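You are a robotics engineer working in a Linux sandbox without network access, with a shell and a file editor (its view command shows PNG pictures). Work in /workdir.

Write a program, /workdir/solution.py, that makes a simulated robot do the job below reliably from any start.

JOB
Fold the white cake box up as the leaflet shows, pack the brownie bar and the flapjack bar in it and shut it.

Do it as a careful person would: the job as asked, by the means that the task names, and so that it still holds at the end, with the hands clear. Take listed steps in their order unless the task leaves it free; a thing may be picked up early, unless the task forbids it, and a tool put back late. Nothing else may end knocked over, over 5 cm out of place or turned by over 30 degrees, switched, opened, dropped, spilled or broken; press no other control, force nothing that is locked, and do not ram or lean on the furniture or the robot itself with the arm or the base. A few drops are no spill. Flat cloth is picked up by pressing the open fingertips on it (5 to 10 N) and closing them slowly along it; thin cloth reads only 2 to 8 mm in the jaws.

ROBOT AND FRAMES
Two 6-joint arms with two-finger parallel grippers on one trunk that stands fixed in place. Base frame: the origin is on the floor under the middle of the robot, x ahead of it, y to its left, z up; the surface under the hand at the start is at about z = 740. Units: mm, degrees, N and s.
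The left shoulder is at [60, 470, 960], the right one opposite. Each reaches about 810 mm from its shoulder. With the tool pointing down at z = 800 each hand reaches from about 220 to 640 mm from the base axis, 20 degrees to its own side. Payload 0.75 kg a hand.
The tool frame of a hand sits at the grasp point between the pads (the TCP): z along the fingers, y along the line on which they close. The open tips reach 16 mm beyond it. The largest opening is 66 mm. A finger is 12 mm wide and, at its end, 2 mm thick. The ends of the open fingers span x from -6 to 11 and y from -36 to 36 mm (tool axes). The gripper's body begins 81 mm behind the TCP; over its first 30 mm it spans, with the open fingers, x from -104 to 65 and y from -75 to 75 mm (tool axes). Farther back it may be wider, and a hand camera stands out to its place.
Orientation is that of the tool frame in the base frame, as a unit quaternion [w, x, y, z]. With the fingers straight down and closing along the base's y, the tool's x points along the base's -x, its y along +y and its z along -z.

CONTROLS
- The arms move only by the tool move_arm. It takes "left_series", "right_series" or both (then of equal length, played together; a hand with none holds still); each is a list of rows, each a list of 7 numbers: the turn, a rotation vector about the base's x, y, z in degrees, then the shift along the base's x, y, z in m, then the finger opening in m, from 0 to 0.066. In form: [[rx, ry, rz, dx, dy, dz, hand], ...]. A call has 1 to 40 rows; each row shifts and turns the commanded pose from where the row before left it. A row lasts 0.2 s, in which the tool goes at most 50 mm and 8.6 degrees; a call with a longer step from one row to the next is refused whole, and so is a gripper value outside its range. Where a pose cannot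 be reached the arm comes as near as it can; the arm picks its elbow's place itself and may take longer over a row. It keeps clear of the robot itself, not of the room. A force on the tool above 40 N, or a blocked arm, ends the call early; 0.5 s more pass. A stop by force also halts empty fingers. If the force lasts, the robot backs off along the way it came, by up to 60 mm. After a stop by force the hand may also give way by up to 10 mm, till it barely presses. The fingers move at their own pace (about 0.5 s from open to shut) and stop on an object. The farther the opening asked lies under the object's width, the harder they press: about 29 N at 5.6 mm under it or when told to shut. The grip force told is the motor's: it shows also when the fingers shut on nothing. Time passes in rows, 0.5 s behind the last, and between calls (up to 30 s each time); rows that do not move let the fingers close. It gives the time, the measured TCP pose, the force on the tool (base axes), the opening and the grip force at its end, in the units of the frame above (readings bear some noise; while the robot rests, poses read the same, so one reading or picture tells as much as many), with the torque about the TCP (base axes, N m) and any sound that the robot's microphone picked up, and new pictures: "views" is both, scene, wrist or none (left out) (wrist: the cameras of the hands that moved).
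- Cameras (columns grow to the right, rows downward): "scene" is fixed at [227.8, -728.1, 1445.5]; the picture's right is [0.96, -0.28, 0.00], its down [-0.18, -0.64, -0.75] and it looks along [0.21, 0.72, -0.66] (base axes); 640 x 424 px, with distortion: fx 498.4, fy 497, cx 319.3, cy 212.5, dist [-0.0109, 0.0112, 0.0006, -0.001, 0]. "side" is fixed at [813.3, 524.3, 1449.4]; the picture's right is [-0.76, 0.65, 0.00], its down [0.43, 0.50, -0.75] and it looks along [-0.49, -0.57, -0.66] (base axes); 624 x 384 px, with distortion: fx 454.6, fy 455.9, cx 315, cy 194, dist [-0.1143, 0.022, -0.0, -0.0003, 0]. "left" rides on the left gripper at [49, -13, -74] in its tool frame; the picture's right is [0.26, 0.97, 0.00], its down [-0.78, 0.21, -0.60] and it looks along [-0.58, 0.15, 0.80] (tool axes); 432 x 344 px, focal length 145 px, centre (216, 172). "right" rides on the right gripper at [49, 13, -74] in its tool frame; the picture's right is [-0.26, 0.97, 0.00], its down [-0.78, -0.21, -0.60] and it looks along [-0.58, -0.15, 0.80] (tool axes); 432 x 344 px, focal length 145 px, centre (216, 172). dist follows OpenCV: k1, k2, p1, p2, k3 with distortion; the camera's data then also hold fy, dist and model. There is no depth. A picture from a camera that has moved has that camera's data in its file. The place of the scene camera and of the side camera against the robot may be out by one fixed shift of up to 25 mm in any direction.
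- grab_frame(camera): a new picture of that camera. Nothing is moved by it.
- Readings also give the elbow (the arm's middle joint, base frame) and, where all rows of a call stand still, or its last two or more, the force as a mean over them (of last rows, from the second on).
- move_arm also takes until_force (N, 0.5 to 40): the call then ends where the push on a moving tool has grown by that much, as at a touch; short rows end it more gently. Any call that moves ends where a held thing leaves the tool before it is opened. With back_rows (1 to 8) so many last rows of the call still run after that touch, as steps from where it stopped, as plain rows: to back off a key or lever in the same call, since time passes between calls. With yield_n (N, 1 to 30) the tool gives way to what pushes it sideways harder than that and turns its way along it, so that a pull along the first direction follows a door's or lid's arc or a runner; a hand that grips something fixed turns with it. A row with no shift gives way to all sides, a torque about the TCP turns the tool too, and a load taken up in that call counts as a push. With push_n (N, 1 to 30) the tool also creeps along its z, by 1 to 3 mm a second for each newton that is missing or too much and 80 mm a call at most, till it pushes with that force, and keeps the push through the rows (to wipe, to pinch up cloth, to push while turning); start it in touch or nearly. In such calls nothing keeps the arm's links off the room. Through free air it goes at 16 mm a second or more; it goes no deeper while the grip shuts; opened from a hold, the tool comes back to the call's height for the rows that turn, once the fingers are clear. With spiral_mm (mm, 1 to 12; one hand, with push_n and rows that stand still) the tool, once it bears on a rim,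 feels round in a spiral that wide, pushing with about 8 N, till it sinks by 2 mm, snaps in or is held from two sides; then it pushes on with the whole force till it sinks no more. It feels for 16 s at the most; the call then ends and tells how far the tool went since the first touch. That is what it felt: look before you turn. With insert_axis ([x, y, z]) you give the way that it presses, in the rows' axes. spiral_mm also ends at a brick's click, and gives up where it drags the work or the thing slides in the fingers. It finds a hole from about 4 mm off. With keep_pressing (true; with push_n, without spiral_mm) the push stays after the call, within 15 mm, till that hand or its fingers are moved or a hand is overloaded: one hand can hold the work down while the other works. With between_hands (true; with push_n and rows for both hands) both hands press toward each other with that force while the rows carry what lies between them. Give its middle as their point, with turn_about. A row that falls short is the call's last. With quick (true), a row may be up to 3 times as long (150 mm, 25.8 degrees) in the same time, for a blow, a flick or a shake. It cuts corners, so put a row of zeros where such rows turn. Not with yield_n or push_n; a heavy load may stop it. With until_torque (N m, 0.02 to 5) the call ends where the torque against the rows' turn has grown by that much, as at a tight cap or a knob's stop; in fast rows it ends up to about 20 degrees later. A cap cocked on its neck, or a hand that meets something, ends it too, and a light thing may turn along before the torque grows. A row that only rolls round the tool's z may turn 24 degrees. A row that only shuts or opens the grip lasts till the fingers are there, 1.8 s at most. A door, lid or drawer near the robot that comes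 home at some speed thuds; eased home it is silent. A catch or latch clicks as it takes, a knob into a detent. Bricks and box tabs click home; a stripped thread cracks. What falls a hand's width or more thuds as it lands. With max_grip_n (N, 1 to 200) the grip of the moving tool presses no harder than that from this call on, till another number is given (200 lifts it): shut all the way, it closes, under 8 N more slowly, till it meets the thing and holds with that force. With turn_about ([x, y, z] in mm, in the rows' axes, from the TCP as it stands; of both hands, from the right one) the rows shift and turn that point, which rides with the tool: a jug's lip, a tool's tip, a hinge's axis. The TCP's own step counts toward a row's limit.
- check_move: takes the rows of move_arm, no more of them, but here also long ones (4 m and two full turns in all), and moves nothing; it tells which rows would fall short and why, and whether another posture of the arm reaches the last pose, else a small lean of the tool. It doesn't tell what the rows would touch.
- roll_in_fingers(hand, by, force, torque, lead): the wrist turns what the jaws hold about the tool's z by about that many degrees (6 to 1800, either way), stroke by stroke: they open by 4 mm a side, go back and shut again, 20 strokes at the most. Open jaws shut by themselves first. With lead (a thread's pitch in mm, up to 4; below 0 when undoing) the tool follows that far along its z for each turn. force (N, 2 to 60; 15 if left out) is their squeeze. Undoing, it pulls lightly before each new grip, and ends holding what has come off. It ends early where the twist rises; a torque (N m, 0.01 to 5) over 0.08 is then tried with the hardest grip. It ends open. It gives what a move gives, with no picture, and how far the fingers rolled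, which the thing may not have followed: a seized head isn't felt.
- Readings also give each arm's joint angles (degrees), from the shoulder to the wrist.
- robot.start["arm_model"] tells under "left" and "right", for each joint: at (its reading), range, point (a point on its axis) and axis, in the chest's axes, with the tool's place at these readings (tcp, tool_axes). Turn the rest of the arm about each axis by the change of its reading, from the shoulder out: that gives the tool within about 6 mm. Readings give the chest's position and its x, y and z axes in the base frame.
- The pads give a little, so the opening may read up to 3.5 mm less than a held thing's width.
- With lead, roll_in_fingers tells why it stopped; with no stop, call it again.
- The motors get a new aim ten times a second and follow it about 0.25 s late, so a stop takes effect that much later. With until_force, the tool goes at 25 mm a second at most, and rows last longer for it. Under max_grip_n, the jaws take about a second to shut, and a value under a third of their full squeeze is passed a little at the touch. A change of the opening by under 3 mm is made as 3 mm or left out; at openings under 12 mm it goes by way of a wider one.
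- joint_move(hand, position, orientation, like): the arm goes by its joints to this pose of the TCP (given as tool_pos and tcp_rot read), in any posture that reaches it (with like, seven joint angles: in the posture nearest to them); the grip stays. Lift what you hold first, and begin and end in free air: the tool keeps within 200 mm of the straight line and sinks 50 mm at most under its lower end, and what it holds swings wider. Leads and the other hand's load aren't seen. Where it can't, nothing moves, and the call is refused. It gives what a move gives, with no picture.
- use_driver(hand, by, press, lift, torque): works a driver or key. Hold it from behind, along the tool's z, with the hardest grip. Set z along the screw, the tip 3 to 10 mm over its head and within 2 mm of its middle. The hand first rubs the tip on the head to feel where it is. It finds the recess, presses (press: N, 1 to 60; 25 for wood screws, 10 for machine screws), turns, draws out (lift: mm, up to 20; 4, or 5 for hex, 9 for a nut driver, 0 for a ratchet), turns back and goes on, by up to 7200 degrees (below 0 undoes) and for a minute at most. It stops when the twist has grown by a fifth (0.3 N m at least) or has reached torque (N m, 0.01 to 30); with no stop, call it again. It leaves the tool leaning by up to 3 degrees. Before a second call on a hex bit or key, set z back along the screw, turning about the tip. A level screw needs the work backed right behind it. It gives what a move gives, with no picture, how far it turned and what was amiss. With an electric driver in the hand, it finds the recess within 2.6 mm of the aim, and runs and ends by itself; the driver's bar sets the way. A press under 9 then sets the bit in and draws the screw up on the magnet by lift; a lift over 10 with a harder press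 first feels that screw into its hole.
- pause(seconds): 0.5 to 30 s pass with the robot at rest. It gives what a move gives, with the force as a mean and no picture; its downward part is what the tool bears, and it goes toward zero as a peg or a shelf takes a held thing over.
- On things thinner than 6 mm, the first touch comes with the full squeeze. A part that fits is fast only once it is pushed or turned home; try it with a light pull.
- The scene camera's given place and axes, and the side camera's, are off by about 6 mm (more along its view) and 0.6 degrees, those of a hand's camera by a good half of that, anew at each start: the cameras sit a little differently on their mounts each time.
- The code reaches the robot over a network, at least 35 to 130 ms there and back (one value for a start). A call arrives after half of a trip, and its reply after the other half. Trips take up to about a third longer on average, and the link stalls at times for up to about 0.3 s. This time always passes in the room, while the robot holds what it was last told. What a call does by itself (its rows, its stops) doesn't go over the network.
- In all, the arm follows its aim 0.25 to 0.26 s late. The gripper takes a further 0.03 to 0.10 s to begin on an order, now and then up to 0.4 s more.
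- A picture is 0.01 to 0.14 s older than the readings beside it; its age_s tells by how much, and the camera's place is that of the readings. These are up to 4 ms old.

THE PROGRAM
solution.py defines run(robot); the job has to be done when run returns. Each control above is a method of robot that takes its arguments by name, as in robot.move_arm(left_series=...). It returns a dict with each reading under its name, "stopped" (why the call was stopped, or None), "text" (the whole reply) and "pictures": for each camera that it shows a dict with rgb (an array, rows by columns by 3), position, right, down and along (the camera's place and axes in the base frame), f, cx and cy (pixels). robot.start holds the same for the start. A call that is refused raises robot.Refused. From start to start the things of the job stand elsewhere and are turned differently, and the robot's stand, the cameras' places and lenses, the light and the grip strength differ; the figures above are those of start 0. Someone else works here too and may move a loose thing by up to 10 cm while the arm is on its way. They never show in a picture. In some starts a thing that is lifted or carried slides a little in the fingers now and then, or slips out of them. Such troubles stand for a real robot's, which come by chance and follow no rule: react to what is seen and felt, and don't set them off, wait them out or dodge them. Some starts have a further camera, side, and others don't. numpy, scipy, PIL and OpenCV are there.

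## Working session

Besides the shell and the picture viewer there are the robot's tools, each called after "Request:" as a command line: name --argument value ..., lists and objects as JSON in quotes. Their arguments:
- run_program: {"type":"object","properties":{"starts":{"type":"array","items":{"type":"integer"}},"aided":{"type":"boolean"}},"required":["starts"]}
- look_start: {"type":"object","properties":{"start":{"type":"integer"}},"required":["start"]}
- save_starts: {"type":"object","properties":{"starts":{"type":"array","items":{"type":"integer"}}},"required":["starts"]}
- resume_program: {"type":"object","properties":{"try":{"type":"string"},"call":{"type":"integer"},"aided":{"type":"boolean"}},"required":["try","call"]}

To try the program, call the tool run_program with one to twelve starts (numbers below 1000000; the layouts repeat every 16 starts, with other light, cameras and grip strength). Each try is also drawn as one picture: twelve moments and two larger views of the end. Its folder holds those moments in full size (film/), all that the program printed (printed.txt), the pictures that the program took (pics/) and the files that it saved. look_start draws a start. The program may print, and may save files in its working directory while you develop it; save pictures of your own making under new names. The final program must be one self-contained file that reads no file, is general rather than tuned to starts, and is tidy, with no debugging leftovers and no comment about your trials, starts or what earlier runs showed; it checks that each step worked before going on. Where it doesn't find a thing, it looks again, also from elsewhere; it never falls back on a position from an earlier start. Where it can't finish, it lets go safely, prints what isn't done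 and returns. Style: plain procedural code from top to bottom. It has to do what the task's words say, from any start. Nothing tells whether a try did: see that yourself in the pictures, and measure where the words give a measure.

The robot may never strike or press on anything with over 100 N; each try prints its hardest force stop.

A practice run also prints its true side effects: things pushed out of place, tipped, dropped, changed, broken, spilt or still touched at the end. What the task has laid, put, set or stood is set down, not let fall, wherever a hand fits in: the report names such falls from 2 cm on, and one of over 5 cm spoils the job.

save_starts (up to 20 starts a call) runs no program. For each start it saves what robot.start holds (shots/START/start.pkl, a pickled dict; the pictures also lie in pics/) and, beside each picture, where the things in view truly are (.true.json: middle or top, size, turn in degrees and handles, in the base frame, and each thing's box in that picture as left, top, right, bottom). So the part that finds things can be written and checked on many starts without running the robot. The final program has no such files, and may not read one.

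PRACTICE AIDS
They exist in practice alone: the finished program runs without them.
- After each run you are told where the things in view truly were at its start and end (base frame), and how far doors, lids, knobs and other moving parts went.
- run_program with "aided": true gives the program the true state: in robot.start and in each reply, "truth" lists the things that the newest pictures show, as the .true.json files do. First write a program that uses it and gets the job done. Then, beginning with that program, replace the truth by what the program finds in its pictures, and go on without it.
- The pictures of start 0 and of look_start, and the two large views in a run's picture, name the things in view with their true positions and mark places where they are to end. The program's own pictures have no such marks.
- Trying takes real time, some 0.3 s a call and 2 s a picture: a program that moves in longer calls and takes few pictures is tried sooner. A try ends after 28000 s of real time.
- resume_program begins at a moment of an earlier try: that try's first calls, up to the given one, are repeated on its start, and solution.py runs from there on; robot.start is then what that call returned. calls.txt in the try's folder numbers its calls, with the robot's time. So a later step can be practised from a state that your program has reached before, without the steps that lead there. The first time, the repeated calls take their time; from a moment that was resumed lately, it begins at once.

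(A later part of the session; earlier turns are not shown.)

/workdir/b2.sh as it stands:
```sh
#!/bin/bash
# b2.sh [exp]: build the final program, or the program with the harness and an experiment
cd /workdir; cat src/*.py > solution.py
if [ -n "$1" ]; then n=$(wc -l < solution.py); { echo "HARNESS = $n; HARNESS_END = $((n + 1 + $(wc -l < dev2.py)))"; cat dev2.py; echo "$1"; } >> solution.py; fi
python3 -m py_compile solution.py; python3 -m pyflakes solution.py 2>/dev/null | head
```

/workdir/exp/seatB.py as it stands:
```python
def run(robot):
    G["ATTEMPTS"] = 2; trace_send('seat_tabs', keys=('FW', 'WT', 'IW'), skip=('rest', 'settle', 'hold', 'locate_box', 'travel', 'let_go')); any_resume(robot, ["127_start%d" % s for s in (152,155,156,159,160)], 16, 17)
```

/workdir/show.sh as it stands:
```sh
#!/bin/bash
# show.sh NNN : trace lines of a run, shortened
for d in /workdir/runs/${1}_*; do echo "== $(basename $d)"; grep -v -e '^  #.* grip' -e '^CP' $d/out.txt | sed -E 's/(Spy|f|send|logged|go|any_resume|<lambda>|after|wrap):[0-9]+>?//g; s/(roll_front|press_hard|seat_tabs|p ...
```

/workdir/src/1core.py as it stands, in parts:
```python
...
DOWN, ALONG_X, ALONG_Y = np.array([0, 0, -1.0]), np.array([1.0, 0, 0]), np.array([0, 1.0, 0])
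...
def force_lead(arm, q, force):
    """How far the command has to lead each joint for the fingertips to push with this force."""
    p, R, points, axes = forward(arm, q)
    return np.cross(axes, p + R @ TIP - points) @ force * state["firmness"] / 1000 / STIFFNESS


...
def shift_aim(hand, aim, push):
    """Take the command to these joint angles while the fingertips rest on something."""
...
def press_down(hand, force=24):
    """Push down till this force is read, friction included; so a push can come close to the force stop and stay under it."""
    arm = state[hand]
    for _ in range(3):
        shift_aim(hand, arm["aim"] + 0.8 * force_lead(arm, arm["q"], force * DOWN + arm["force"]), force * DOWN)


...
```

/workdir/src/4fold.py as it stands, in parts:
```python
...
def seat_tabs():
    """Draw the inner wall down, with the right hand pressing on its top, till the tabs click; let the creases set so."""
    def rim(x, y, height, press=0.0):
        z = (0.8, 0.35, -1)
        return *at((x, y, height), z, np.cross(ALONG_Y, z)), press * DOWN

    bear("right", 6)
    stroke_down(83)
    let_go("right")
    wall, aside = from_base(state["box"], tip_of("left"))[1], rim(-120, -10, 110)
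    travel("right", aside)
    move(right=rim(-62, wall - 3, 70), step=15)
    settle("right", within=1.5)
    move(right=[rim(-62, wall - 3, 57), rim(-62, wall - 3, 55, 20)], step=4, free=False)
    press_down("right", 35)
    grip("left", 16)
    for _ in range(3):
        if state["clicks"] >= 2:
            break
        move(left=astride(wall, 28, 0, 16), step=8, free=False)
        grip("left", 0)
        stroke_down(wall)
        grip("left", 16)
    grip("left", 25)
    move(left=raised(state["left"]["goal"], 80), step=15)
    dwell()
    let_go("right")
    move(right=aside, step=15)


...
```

Request:
resume_program --try "127_start152" --call 287 --aided true

```text
start 152: the program ran to its end; ended at 702 s after 51 calls; force stops 0; side effects: none; picture: runs/140_start152/film.png
truly, at the start (base frame, mm): white cake box middle [388.0, -192.0, 741.0], turned -165.0 degrees; brownie bar middle [341.0, 130.0, 749.0], turned 17.0 degrees; white cake box inside top [388.0, -194.0, 743.0], turned -165.0 degrees; flapjack bar middle [462.0, 174.0, 749.0], turned 159.0 degrees; white cake box left side middle [493.0, -165.0, 741.0], turned to -0.0 degrees (shut 90.0, open 0.0); white cake box back wall middle [416.0, -302.0, 741.0], turned to -0.0 degrees (shut 90.0, open 0.0); white cake box front wall middle [359.0, -82.0, 741.0], turned to -0.0 degrees (shut 90.0, open 0.0); white cake box right side middle [283.0, -219.0, 741.0], turned to -0.0 degrees (shut 90.0, open 0.0); white cake box left back ear middle [521.0, -274.0, 741.0], turned to 0.0 degrees (shut 90.0, open 0.0); white cake box left front ear middle [464.0, -56.0, 741.0], turned to -0.0 degrees (shut 90.0, open 0.0); white cake box wall top middle [352.0, -53.0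, 741.0], turned to -0.0 degrees (shut 90.0, open 0.0); white cake box right back ear middle [312.0, -328.0, 741.0], turned to 0.0 degrees (shut 90.0, open 0.0); white cake box inner wall middle [344.0, -25.0, 741.0], turned to -0.0 degrees (shut 90.0, open 0.0); white cake box right front ear middle [255.0, -110.0, 741.0], turned to -0.0 degrees (shut 90.0, open 0.0); white cake box lid middle [444.0, -406.0, 741.0], turned to 0.0 degrees (shut 90.0, open 0.0); white cake box left lid wing middle [539.0, -385.0, 741.0], turned to 0.0 degrees (shut 90.0, open 0.0)
truly, at the end (base frame, mm): white cake box middle [383.0, -11.0, 742.0], turned -179.0 degrees; brownie bar middle [438.0, 358.0, 749.0], turned 141.0 degrees; white cake box inside top [383.0, -13.0, 743.0], turned -179.0 degrees; flapjack bar middle [541.0, 385.0, 749.0], turned 121.0 degrees; white cake box lid flap middle [387.0, -336.0, 742.0], turned to 0.0 degrees (shut 90.0, open 0.0); white cake box right lid wing middle [288.0, -237.0, 742.0], turned to 0.0 degrees (shut 90.0, open 0.0); white cake box lid middle [386.0, -232.0, 741.0], turned to 0.1 degrees (shut 90.0, open 0.0); white cake box left lid wing middle [483.0, -235.0, 742.0], turned to 0.0 degrees (shut 90.0, open 0.0); white cake box back wall middle [385.0, -124.0, 742.0], turned to -0.1 degrees (shut 90.0, open 0.0); white cake box right back ear middle [333.0, -95.0, 767.0], turned to 89.8 degrees (shut 90.0, open 0.0); white cake box wall top middle [382.0, 73.0, 794.0], turned to 95.0 degrees (shut 90.0, open 0.0); white cake box front wall middle [382.0, 76.0, 768.0], turned to 89.5 degrees (shut 90.0, open 0.0); white cake box left back ear middle [436.0, -95.0, 767.0], turned to 86.6 degrees (shut 90.0, open 0.0); white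 cake box right front ear middle [331.0, 72.0, 767.0], turned to 89.6 degrees (shut 90.0, open 0.0); white cake box inner wall middle [382.0, 69.0, 768.0], turned to 85.3 degrees (shut 90.0, open 0.0); white cake box left front ear middle [434.0, 73.0, 767.0], turned to 89.6 degrees (shut 90.0, open 0.0)
truly, parts that move: white cake box left side turns from 90 (shut) to 0 (open) degrees: -0 at the start, -0 to 91.7 on the way, 91.4 at the end; white cake box back wall turns from 90 (shut) to 0 (open) degrees: -0 at the start, -0.8 to -0 on the way, -0.1 at the end; white cake box front wall turns from 90 (shut) to 0 (open) degrees: -0 at the start, -0 to 90.7 on the way, 89.5 at the end; white cake box right side turns from 90 (shut) to 0 (open) degrees: -0 at the start, -0 to 91.5 on the way, 91.4 at the end; white cake box left back ear turns from 90 (shut) to 0 (open) degrees: 0 at the start, 0 to 86.6 on the way, 86.6 at the end; white cake box left front ear turns from 90 (shut) to 0 (open) degrees: -0 at the start, -0 to 90.2 on the way, 89.6 at the end; white cake box wall top turns from 90 (shut) to 0 (open) degrees: -0 at the start, -0 to 95 on the way, 95 at the end; white cake box right back ear turns from 90 (shut) to 0 (open) degrees: 0 at the start, 0 to 89.8 on the way, 89.8 at the end
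```

```bash
cd /workdir; sed -i 's/s\/(bear|grip):\[0-9\]+\/\\1\/;/s\/(bear|grip|press_down):[0-9]+(>shift_aim:[0-9]+)?\/\\1\/; s\/the held thing left.*\/left\/;/' show.sh; ./show.sh 140 140
```

```text
== 140_start152
  STOP 297 brush:286 stopped in row 2 (left hand): left
#307 st:1237>bear L x40 [88 17][80 17] w8.1 g33.0 F[8 -10 -2] R[2 -24  7] F[7 6 14] 90.5/57.3/122.0 d 0 -3 -1 
#308 st:1238>stroke_down:1226>grip L x40 [88 17][79 17] w8.5 g13.1 F[-4 3 -4] R[2 -24  7] F[7 6 15] 90.5/58.0/121.2 d 0 -3 -1 
#309 st:1238>stroke_down:1227 L x37 [89 2][80 2] w8.8 g13.1 F[-7 8 26] R[2 -24  7] F[6 6 13] 90.5/59.6/119.9 d 0 -2 -1 
#310 st:1238>stroke_down:1228>bear L x37 [89 3][80 3] w8.8 g12.5 F[-10 11 12] R[2 -24  7] F[5 5 13] 90.5/59.6/119.8 d 0 -2 -1 
#314 st:1242 L x37 [89 3][80 3] w8.8 g12.6 F[-4 5 13] R[-60 84 73] F[-6 -18  3] 90.5/59.7/119.7 d 0 -2 -1 
#316 st:1244 L x37 [89 3][80 3] w8.8 g12.2 F[-3 3 14] R[-61 81 60] F[2 11 29] 90.3/62.8/116.9 d 0 -2 -1 
#317 st:1245>press_down L x37 [89 3][80 3] w8.8 g12.5 F[-4 4 14] R[-61 81 59] F[0 -5 30] 90.1/67.7/112.3 d 0 -2 -1 
#318 st:1245>press_down L x37 [89 3][80 3] w8.8 g11.9 F[-3 3 13] R[-61 81 59] F[3 6 34] 90.0/68.8/111.2 d 0 -2 -1 
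#319 st:1245>press_down L x37 [89 3][80 3] w8.8 g12.5 F[-2 4 14] R[-61 81 59] F[-2 -16 33] 90.0/69.4/110.6 d 0 -2 -1 
#320 st:1246>grip L x38 [93 3][77 3] w15.8 g0.1 F[-4 5 0] R[-62 81 59] F[-1 -14 33] 89.8/69.9/108.1 d -1 -3 -1 
#321 st:1250 L x40 [92 26][76 26] w15.8 g0.1 F[10 -12 -6] R[-62 82 59] F[-3 -12 32] 89.8/70.0/108.1 d -1 -2 -1 
#322 st:1251>grip L x40 [90 27][81 27] w8.2 g32.9 F[0 -1 -3] R[-62 82 59] F[-2 -12 32] 90.0/69.9/110.1 d 0 -2 -1 
#323 st:1252>stroke_down:1226>grip L x40 [90 27][81 27] w8.5 g14.7 F[9 -10 -2] R[-62 82 59] F[-2 -10 33] 90.0/70.1/110.0 d 0 -2 -1 
  HEARD 324 click, click stroke_down:1227
#324 st:1252>stroke_down:1227 L x38 [89 2][81 2] w8.8 g12.2 F[-9 10 26] R[-61 81 57] F[0 -8 32] 89.8/94.7/85.7 d 0 -2 -1 
#325 st:1252>stroke_down:1228>bear L x38 [90 2][81 2] w8.8 g11.6 F[-3 4 14] R[-61 81 57] F[0 -8 32] 89.6/94.9/85.6 d 0 -2 -1 
#326 st:1253>grip L x38 [94 3][78 3] w15.9 g0.0 F[2 -2 1] R[-62 81 57] F[0 -7 33] 89.5/95.0/85.5 d -1 -2 -1 
#327 st:1254>grip L x38 [98 3][73 3] w24.9 g0.1 F[-5 7 1] R[-62 81 57] F[1 -6 32] 89.5/95.0/85.4 d -1 -2 -1 
#328 st:1255 L x37 [99 75][74 75] w24.9 g0.1 F[-2 0 -8] R[-62 81 57] F[0 -5 32] 89.5/95.0/85.4 d -1 -2 -1 
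#332 st:1258 L x39 [97 81][72 80] w24.9 g0.1 F[4 -6 -3] R[-121 -10 110] F[3 15 -6] 89.5/95.0/85.3 d -1 -2 -1 
  #336 located [384.1  -7.9   1.5] dbox [-1.1 -3.1 -0.5] bare 0.000 FW 87/90 WT 86/95 IW 90/85 | RS=91 LS=91 RFE=90 LFE=90 RBE=90 LBE=87 FW=
STEP 17 roll_front ok call 337 t=700 cpu=1 peak 37 r press_down | 
END RS=91 LS=91 RFE=90 LFE=90 RBE=90 LBE=87 FW=90 WT=95 IW=85 BW=-0 LID=0 RW=0 LW=0 LF=0 [ 61. 368.   9.] [165. 393.   9.]
```

```bash
cd /workdir; python3 - <<'E'
p='src/1core.py'; s=open(p).read()
s=s.replace('''        shift_aim(hand, arm["aim"] + 0.8 * force_lead(arm, arm["q"], force * DOWN + arm["force"]), force * DOWN)
''','''        lacking = (force * DOWN + arm["force"]) * [0.35, 0.35, 0.8]
        shift_aim(hand, arm["aim"] + force_lead(arm, arm["q"], lacking), force * DOWN)
''')
open(p,'w').write(s)
E
sed -i 's/press_down("right", 35)/press_down("right", 34)/' src/4fold.py; ./b2.sh "$(cat exp/seatB.py)"
```

```text
(no output)
```

Request:
resume_program --try "127_start155" --call 326 --aided true

```text
start 155: the program ran to its end; ended at 801 s after 78 calls; force stops 2, the hardest at 40 N; side effects: none; picture: runs/141_start155/film.png
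truly, at the start (base frame, mm): white cake box middle [358.0, -59.0, 741.0], turned 158.0 degrees; brownie bar middle [312.0, 265.0, 749.0], turned 131.0 degrees; white cake box inside top [358.0, -61.0, 743.0], turned 158.0 degrees; flapjack bar middle [596.0, 224.0, 749.0], turned 161.0 degrees; white cake box right side middle [258.0, -18.0, 741.0], turned to -0.0 degrees (shut 90.0, open 0.0); white cake box right back ear middle [216.0, -122.0, 741.0], turned to 0.0 degrees (shut 90.0, open 0.0); white cake box right front ear middle [301.0, 86.0, 741.0], turned to -0.0 degrees (shut 90.0, open 0.0); white cake box back wall middle [315.0, -164.0, 741.0], turned to -0.0 degrees (shut 90.0, open 0.0); white cake box front wall middle [402.0, 45.0, 741.0], turned to -0.0 degrees (shut 90.0, open 0.0); white cake box wall top middle [413.0, 73.0, 741.0], turned to -0.0 degrees (shut 90.0, open 0.0); white cake box left side middle [459.0, -101.0, 741.0], turned to -0.0 degrees (shut 90.0, open 0.0); white cake box inner wall middle [424.0, 100.0, 741.0], turned to -0.0 degrees (shut 90.0, open 0.0); white cake box left back ear middle [416.0, -205.0, 741.0], turned to 0.0 degrees (shut 90.0, open 0.0); white cake box left front ear middle [501.0, 3.0, 741.0], turned to -0.0 degrees (shut 90.0, open 0.0); white cake box right lid wing middle [183.0, -230.0, 741.0], turned to 0.0 degrees (shut 90.0, open 0.0); white cake box lid middle [274.0, -264.0, 741.0], turned to -0.0 degrees (shut 90.0, open 0.0)
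truly, at the end (base frame, mm): white cake box middle [398.0, -6.0, 742.0], turned 179.0 degrees; brownie bar middle [451.0, 316.0, 749.0], turned 90.0 degrees; white cake box inside top [398.0, -7.0, 743.0], turned 179.0 degrees; flapjack bar middle [565.0, 317.0, 749.0], turned 90.0 degrees; white cake box lid flap middle [394.0, -330.0, 742.0], turned to 0.4 degrees (shut 90.0, open 0.0); white cake box right lid wing middle [298.0, -229.0, 742.0], turned to 0.1 degrees (shut 90.0, open 0.0); white cake box lid middle [395.0, -227.0, 741.0], turned to 0.0 degrees (shut 90.0, open 0.0); white cake box left lid wing middle [493.0, -232.0, 742.0], turned to 0.3 degrees (shut 90.0, open 0.0); white cake box wall top middle [400.0, 114.0, 787.0], turned to 34.2 degrees (shut 90.0, open 0.0); white cake box inner wall middle [400.0, 90.0, 800.0], turned to 71.1 degrees (shut 90.0, open 0.0); white cake box back wall middle [397.0, -119.0, 742.0], turned to -0.1 degrees (shut 90.0, open 0.0); white cake box right back ear middle [345.0, -93.0, 767.0], turned to 80.8 degrees (shut 90.0, open 0.0); white cake box front wall middle [400.0, 97.0, 763.0], turned to 52.1 degrees (shut 90.0, open 0.0); white cake box right front ear middle [348.0, 79.0, 767.0], turned to 88.3 degrees (shut 90.0, open 0.0); white cake box left back ear middle [451.0, -88.0, 769.0], turned to 93.4 degrees (shut 90.0, open 0.0); white cake box left front ear middle [453.0, 78.0, 769.0], turned to 87.7 degrees (shut 90.0, open 0.0)
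truly, parts that move: white cake box right side turns from 90 (shut) to 0 (open) degrees: -0 at the start, -0 to 91.4 on the way, 91.2 at the end; white cake box right back ear turns from 90 (shut) to 0 (open) degrees: 0 at the start, 0 to 88.5 on the way, 80.8 at the end; white cake box right front ear turns from 90 (shut) to 0 (open) degrees: -0 at the start, -0 to 91.1 on the way, 88.3 at the end; white cake box back wall turns from 90 (shut) to 0 (open) degrees: -0 at the start, -0.1 to 0.7 on the way, -0.1 at the end; white cake box front wall turns from 90 (shut) to 0 (open) degrees: -0 at the start, -0 to 90.6 on the way, 52.1 at the end; white cake box wall top turns from 90 (shut) to 0 (open) degrees: -0 at the start, -0 to 60.4 on the way, 34.2 at the end; white cake box left side turns from 90 (shut) to 0 (open) degrees: -0 at the start, -0 to 88 on the way, 87.6 at the end; white cake box inner wall turns from 90 (shut) to 0 (open) degrees: -0 at the start, -0 to 119.7 on the way, 71.1 at the end
```

Request:
resume_program --try "127_start160" --call 301 --aided true

```text
start 160: the program ran to its end; ended at 781 s after 99 calls; force stops 0; side effects: none; picture: runs/142_start160/film.png
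truly, at the start (base frame, mm): white cake box middle [415.0, -59.0, 741.0], turned -161.0 degrees; brownie bar middle [340.0, 301.0, 749.0], turned -92.0 degrees; white cake box inside top [415.0, -60.0, 743.0], turned -161.0 degrees; flapjack bar middle [527.0, 154.0, 749.0], turned -102.0 degrees; white cake box right side middle [312.0, -94.0, 741.0], turned to -0.0 degrees (shut 90.0, open 0.0); white cake box right front ear middle [276.0, 13.0, 741.0], turned to -0.0 degrees (shut 90.0, open 0.0); white cake box inner wall middle [358.0, 105.0, 741.0], turned to -0.0 degrees (shut 90.0, open 0.0); white cake box right back ear middle [349.0, -200.0, 741.0], turned to 0.0 degrees (shut 90.0, open 0.0); white cake box front wall middle [378.0, 49.0, 741.0], turned to -0.0 degrees (shut 90.0, open 0.0); white cake box wall top middle [368.0, 77.0, 741.0], turned to -0.0 degrees (shut 90.0, open 0.0); white cake box left front ear middle [480.0, 83.0, 741.0], turned to -0.0 degrees (shut 90.0, open 0.0); white cake box back wall middle [452.0, -166.0, 741.0], turned to -0.0 degrees (shut 90.0, open 0.0); white cake box left side middle [517.0, -23.0, 741.0], turned to -0.0 degrees (shut 90.0, open 0.0); white cake box right lid wing middle [396.0, -303.0, 741.0], turned to 0.0 degrees (shut 90.0, open 0.0); white cake box left back ear middle [553.0, -130.0, 741.0], turned to 0.0 degrees (shut 90.0, open 0.0); white cake box lid middle [487.0, -268.0, 741.0], turned to 0.0 degrees (shut 90.0, open 0.0)
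truly, at the end (base frame, mm): white cake box middle [392.0, -18.0, 742.0], turned -180.0 degrees; brownie bar middle [377.0, 389.0, 749.0], turned -91.0 degrees; white cake box inside top [392.0, -20.0, 743.0], turned -180.0 degrees; flapjack bar middle [464.0, 315.0, 749.0], turned -89.0 degrees; white cake box lid flap middle [392.0, -342.0, 742.0], turned to 0.0 degrees (shut 90.0, open 0.0); white cake box lid middle [392.0, -239.0, 741.0], turned to 0.0 degrees (shut 90.0, open 0.0); white cake box right lid wing middle [295.0, -243.0, 742.0], turned to 0.0 degrees (shut 90.0, open 0.0); white cake box left lid wing middle [490.0, -243.0, 742.0], turned to 0.0 degrees (shut 90.0, open 0.0); white cake box back wall middle [392.0, -131.0, 742.0], turned to -0.0 degrees (shut 90.0, open 0.0); white cake box right back ear middle [340.0, -104.0, 768.0], turned to 83.8 degrees (shut 90.0, open 0.0); white cake box left back ear middle [445.0, -99.0, 768.0], turned to 93.2 degrees (shut 90.0, open 0.0); white cake box wall top middle [392.0, 66.0, 794.0], turned to 92.5 degrees (shut 90.0, open 0.0); white cake box front wall middle [392.0, 69.0, 768.0], turned to 89.5 degrees (shut 90.0, open 0.0); white cake box right front ear middle [340.0, 66.0, 768.0], turned to 89.6 degrees (shut 90.0, open 0.0); white cake box inner wall middle [392.0, 62.0, 768.0], turned to 86.7 degrees (shut 90.0, open 0.0); white cake box left front ear middle [445.0, 66.0, 768.0], turned to 89.6 degrees (shut 90.0, open 0.0)
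truly, parts that move: white cake box right side turns from 90 (shut) to 0 (open) degrees: -0 at the start, -0 to 147.7 on the way, 89.7 at the end; white cake box right front ear turns from 90 (shut) to 0 (open) degrees: -0 at the start, -31.8 to 148.3 on the way, 89.6 at the end; white cake box inner wall turns from 90 (shut) to 0 (open) degrees: -0 at the start, -0 to 124.4 on the way, 86.7 at the end; white cake box right back ear turns from 90 (shut) to 0 (open) degrees: 0 at the start, -31.7 to 156.5 on the way, 83.8 at the end; white cake box front wall turns from 90 (shut) to 0 (open) degrees: -0 at the start, -0.1 to 90.6 on the way, 89.5 at the end; white cake box wall top turns from 90 (shut) to 0 (open) degrees: -0 at the start, -0.1 to 93.8 on the way, 92.5 at the end; white cake box left front ear turns from 90 (shut) to 0 (open) degrees: -0 at the start, -32.3 to 151.8 on the way, 89.6 at the end; white cake box back wall turns from 90 (shut) to 0 (open) degrees: -0 at the start, -0.2 to 0.1 on the way, -0 at the end
```

```bash
cd /workdir; for n in 141 142; do ./show.sh $n 130 | grep -v -e '>bear' -e 'st:125[4-8]' -e 'st:1242' ; done
```

```text
== 141_start155
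  STOP 335 brush:287 stopped in row 2 (left hand): left
  STOP 342 brush:287 stopped in row 2 (left hand): left
  STOP 347 brush:287 stopped in row 3 (left hand): left
#355 st:1239>stroke_down:1227>grip L x37 [86 10][78 10] w8.6 g12.7 F[12 -16 -8] R[-3 -23  5] F[5 3 17] 90.5/60.0/119.5 d 0 0 1 
  STOP 356 stroke_down:1228 stopped in row 6 (left hand):  at 40 N (the readings are  [ 3. -4.  3.] [1. 1. 0.]
#356 st:1239>stroke_down:1228 L x36 [87 3][78 3] w9.0 g11.2 F[3 -4 3] R[-3 -22  6] F[1 1 0] 90.5/60.3/119.1 d 0 0 1 
  PRINT Cut short: stopped in row 6 (left hand):  at 40 N (the readings are from after the 
  SEARCH [389.6 -17.9  -1.7] -> [389.6  -1.9  -0.5]
  RETRY roll_front 1
  #368 located [389.3   1.1  -0.9] dbox [ 3.7  0.9 -0.1] bare 0.001 FW 49/52 WT 29/34 IW 90/71 | RS=91 LS=88 RFE=88 LFE=89 RBE=84 
  #372 located [389.3   1.3  -1. ] dbox [ 3.7  0.7 -0. ] bare 0.002 | 
  STOP 387 brush:287 stopped in row 2 (right hand):  at 40 N (the readings are [ 7. -8.  1.] [2. 1. 2.]
  PRINT Cut short: stopped in row 2 (right hand):  at 40 N (the readings are from after the
  SEARCH [389.3   1.3  -1. ] -> [393.3 -10.7  -1. ]
STEP 17 roll_front FAILED call 397 t=790 cpu=3 peak 29 l pinch_wall:1216 | RBE=81
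END RS=91 LS=88 RFE=88 LFE=88 RBE=81 LBE=93 FW=52 WT=34 IW=71 BW=-0 LID=0 RW=0 LW=0 LF=0 [ 47. 323.   9.] [161. 326.   9.]
== 142_start160
  PRINT Cut short: the inner wall doesn't lie against the front wall
  SEARCH [387.1 -10.4   0.2] -> [383.1 -22.4   0.2]
  RETRY roll_front 1
  #350 located [387.1 -20.5  -0.7] dbox [4.9 0.5 0.7] bare 0.003 FW 47/52 WT 61/18 IW 31/74 | RFE=87 LFE=88 RBE=92 LBE=94 FW=52 WT
  #354 located [384.4 -20.3  -0.2] dbox [7.6 0.3 0.2] bare 0.002 | RS=86 LS=86
#375 st:1239>stroke_down:1227>grip L x43 [88 21][79 21] w8.5 g16.9 F[14 -13 -4] R[2 -24  6] F[1 1 14] 90.5/58.7/120.7 d 9 1 0 
#376 st:1239>stroke_down:1228 L x38 [90 2][81 2] w9.0 g11.6 F[4 -3 26] R[2 -23  6] F[0 0 10] 90.5/59.6/119.8 d 8 2 0 
#381 st:1243 L x38 [90 2][81 2] w9.0 g11.3 F[4 -4 10] R[-60 83 71] F[-4 -15  3] 90.5/60.1/119.4 d 8 2 0 
#384 st:1245 L x38 [90 2][81 2] w9.0 g11.8 F[4 -4 11] R[-62 87 60] F[-1 4 27] 90.4/62.2/117.4 d 8 2 0 
#385 st:1246>press_down L x38 [90 2][81 2] w9.0 g11.7 F[3 -3 9] R[-62 87 60] F[0 3 27] 90.3/66.1/113.7 d 8 2 0 
#386 st:1246>press_down L x38 [90 2][81 2] w8.8 g11.7 F[3 -2 10] R[-63 87 60] F[-1 2 28] 90.3/70.3/109.8 d 8 2 0 
#387 st:1246>press_down L x38 [90 2][81 2] w8.8 g11.5 F[3 -3 10] R[-63 87 59] F[0 3 26] 90.3/73.7/106.5 d 8 2 0 
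  HEARD 388 click, click grip
#388 st:1247>grip L x39 [93 2][77 2] w16.0 g0.6 F[8 -8 1] R[-63 86 58] F[0 3 27] 90.5/85.4/95.1 d 8 2 0 
#394 st:1259 L x39 [95 86][70 87] w25.0 g0.2 F[5 -5 -6] R[-116  -4 121] F[2 15 -6] 89.5/92.5/86.7 d 8 2 0 
  #398 located [385.3 -18.7   0.2] dbox [ 6.7  0.7 -0.2] bare 0.001 FW 85/90 WT 85/92 IW 89/87 | RS=90 LS=90 RFE=90 RBE=84 FW=90 W
STEP 17 roll_front ok call 399 t=780 cpu=3 peak 33 l back_of | 
END RS=90 LS=90 RFE=90 LFE=90 RBE=84 LBE=93 FW=90 WT=92 IW=87 BW=-0 LID=0 RW=0 LW=0 LF=0 [-15. 407.   9.] [ 72. 333.   9.]
```

```bash
cd /workdir; sed -n '380,389p' runs/141_start155/calls.txt | cut -c1-260; head -3 runs/141_start155/calls.txt | cut -c1-200
```

```text
380 762.9 s move_arm
381 765.5 s move_arm
382 767.2 s move_arm
383 769.1 s move_arm
384 770.9 s move_arm
385 772.8 s move_arm
386 774.0 s move_arm
387 775.6 s move_arm
388 776.5 s move_arm
389 778.1 s move_arm
1 4.2 s move_arm
2 6.8 s move_arm
3 14.0 s move_arm
```

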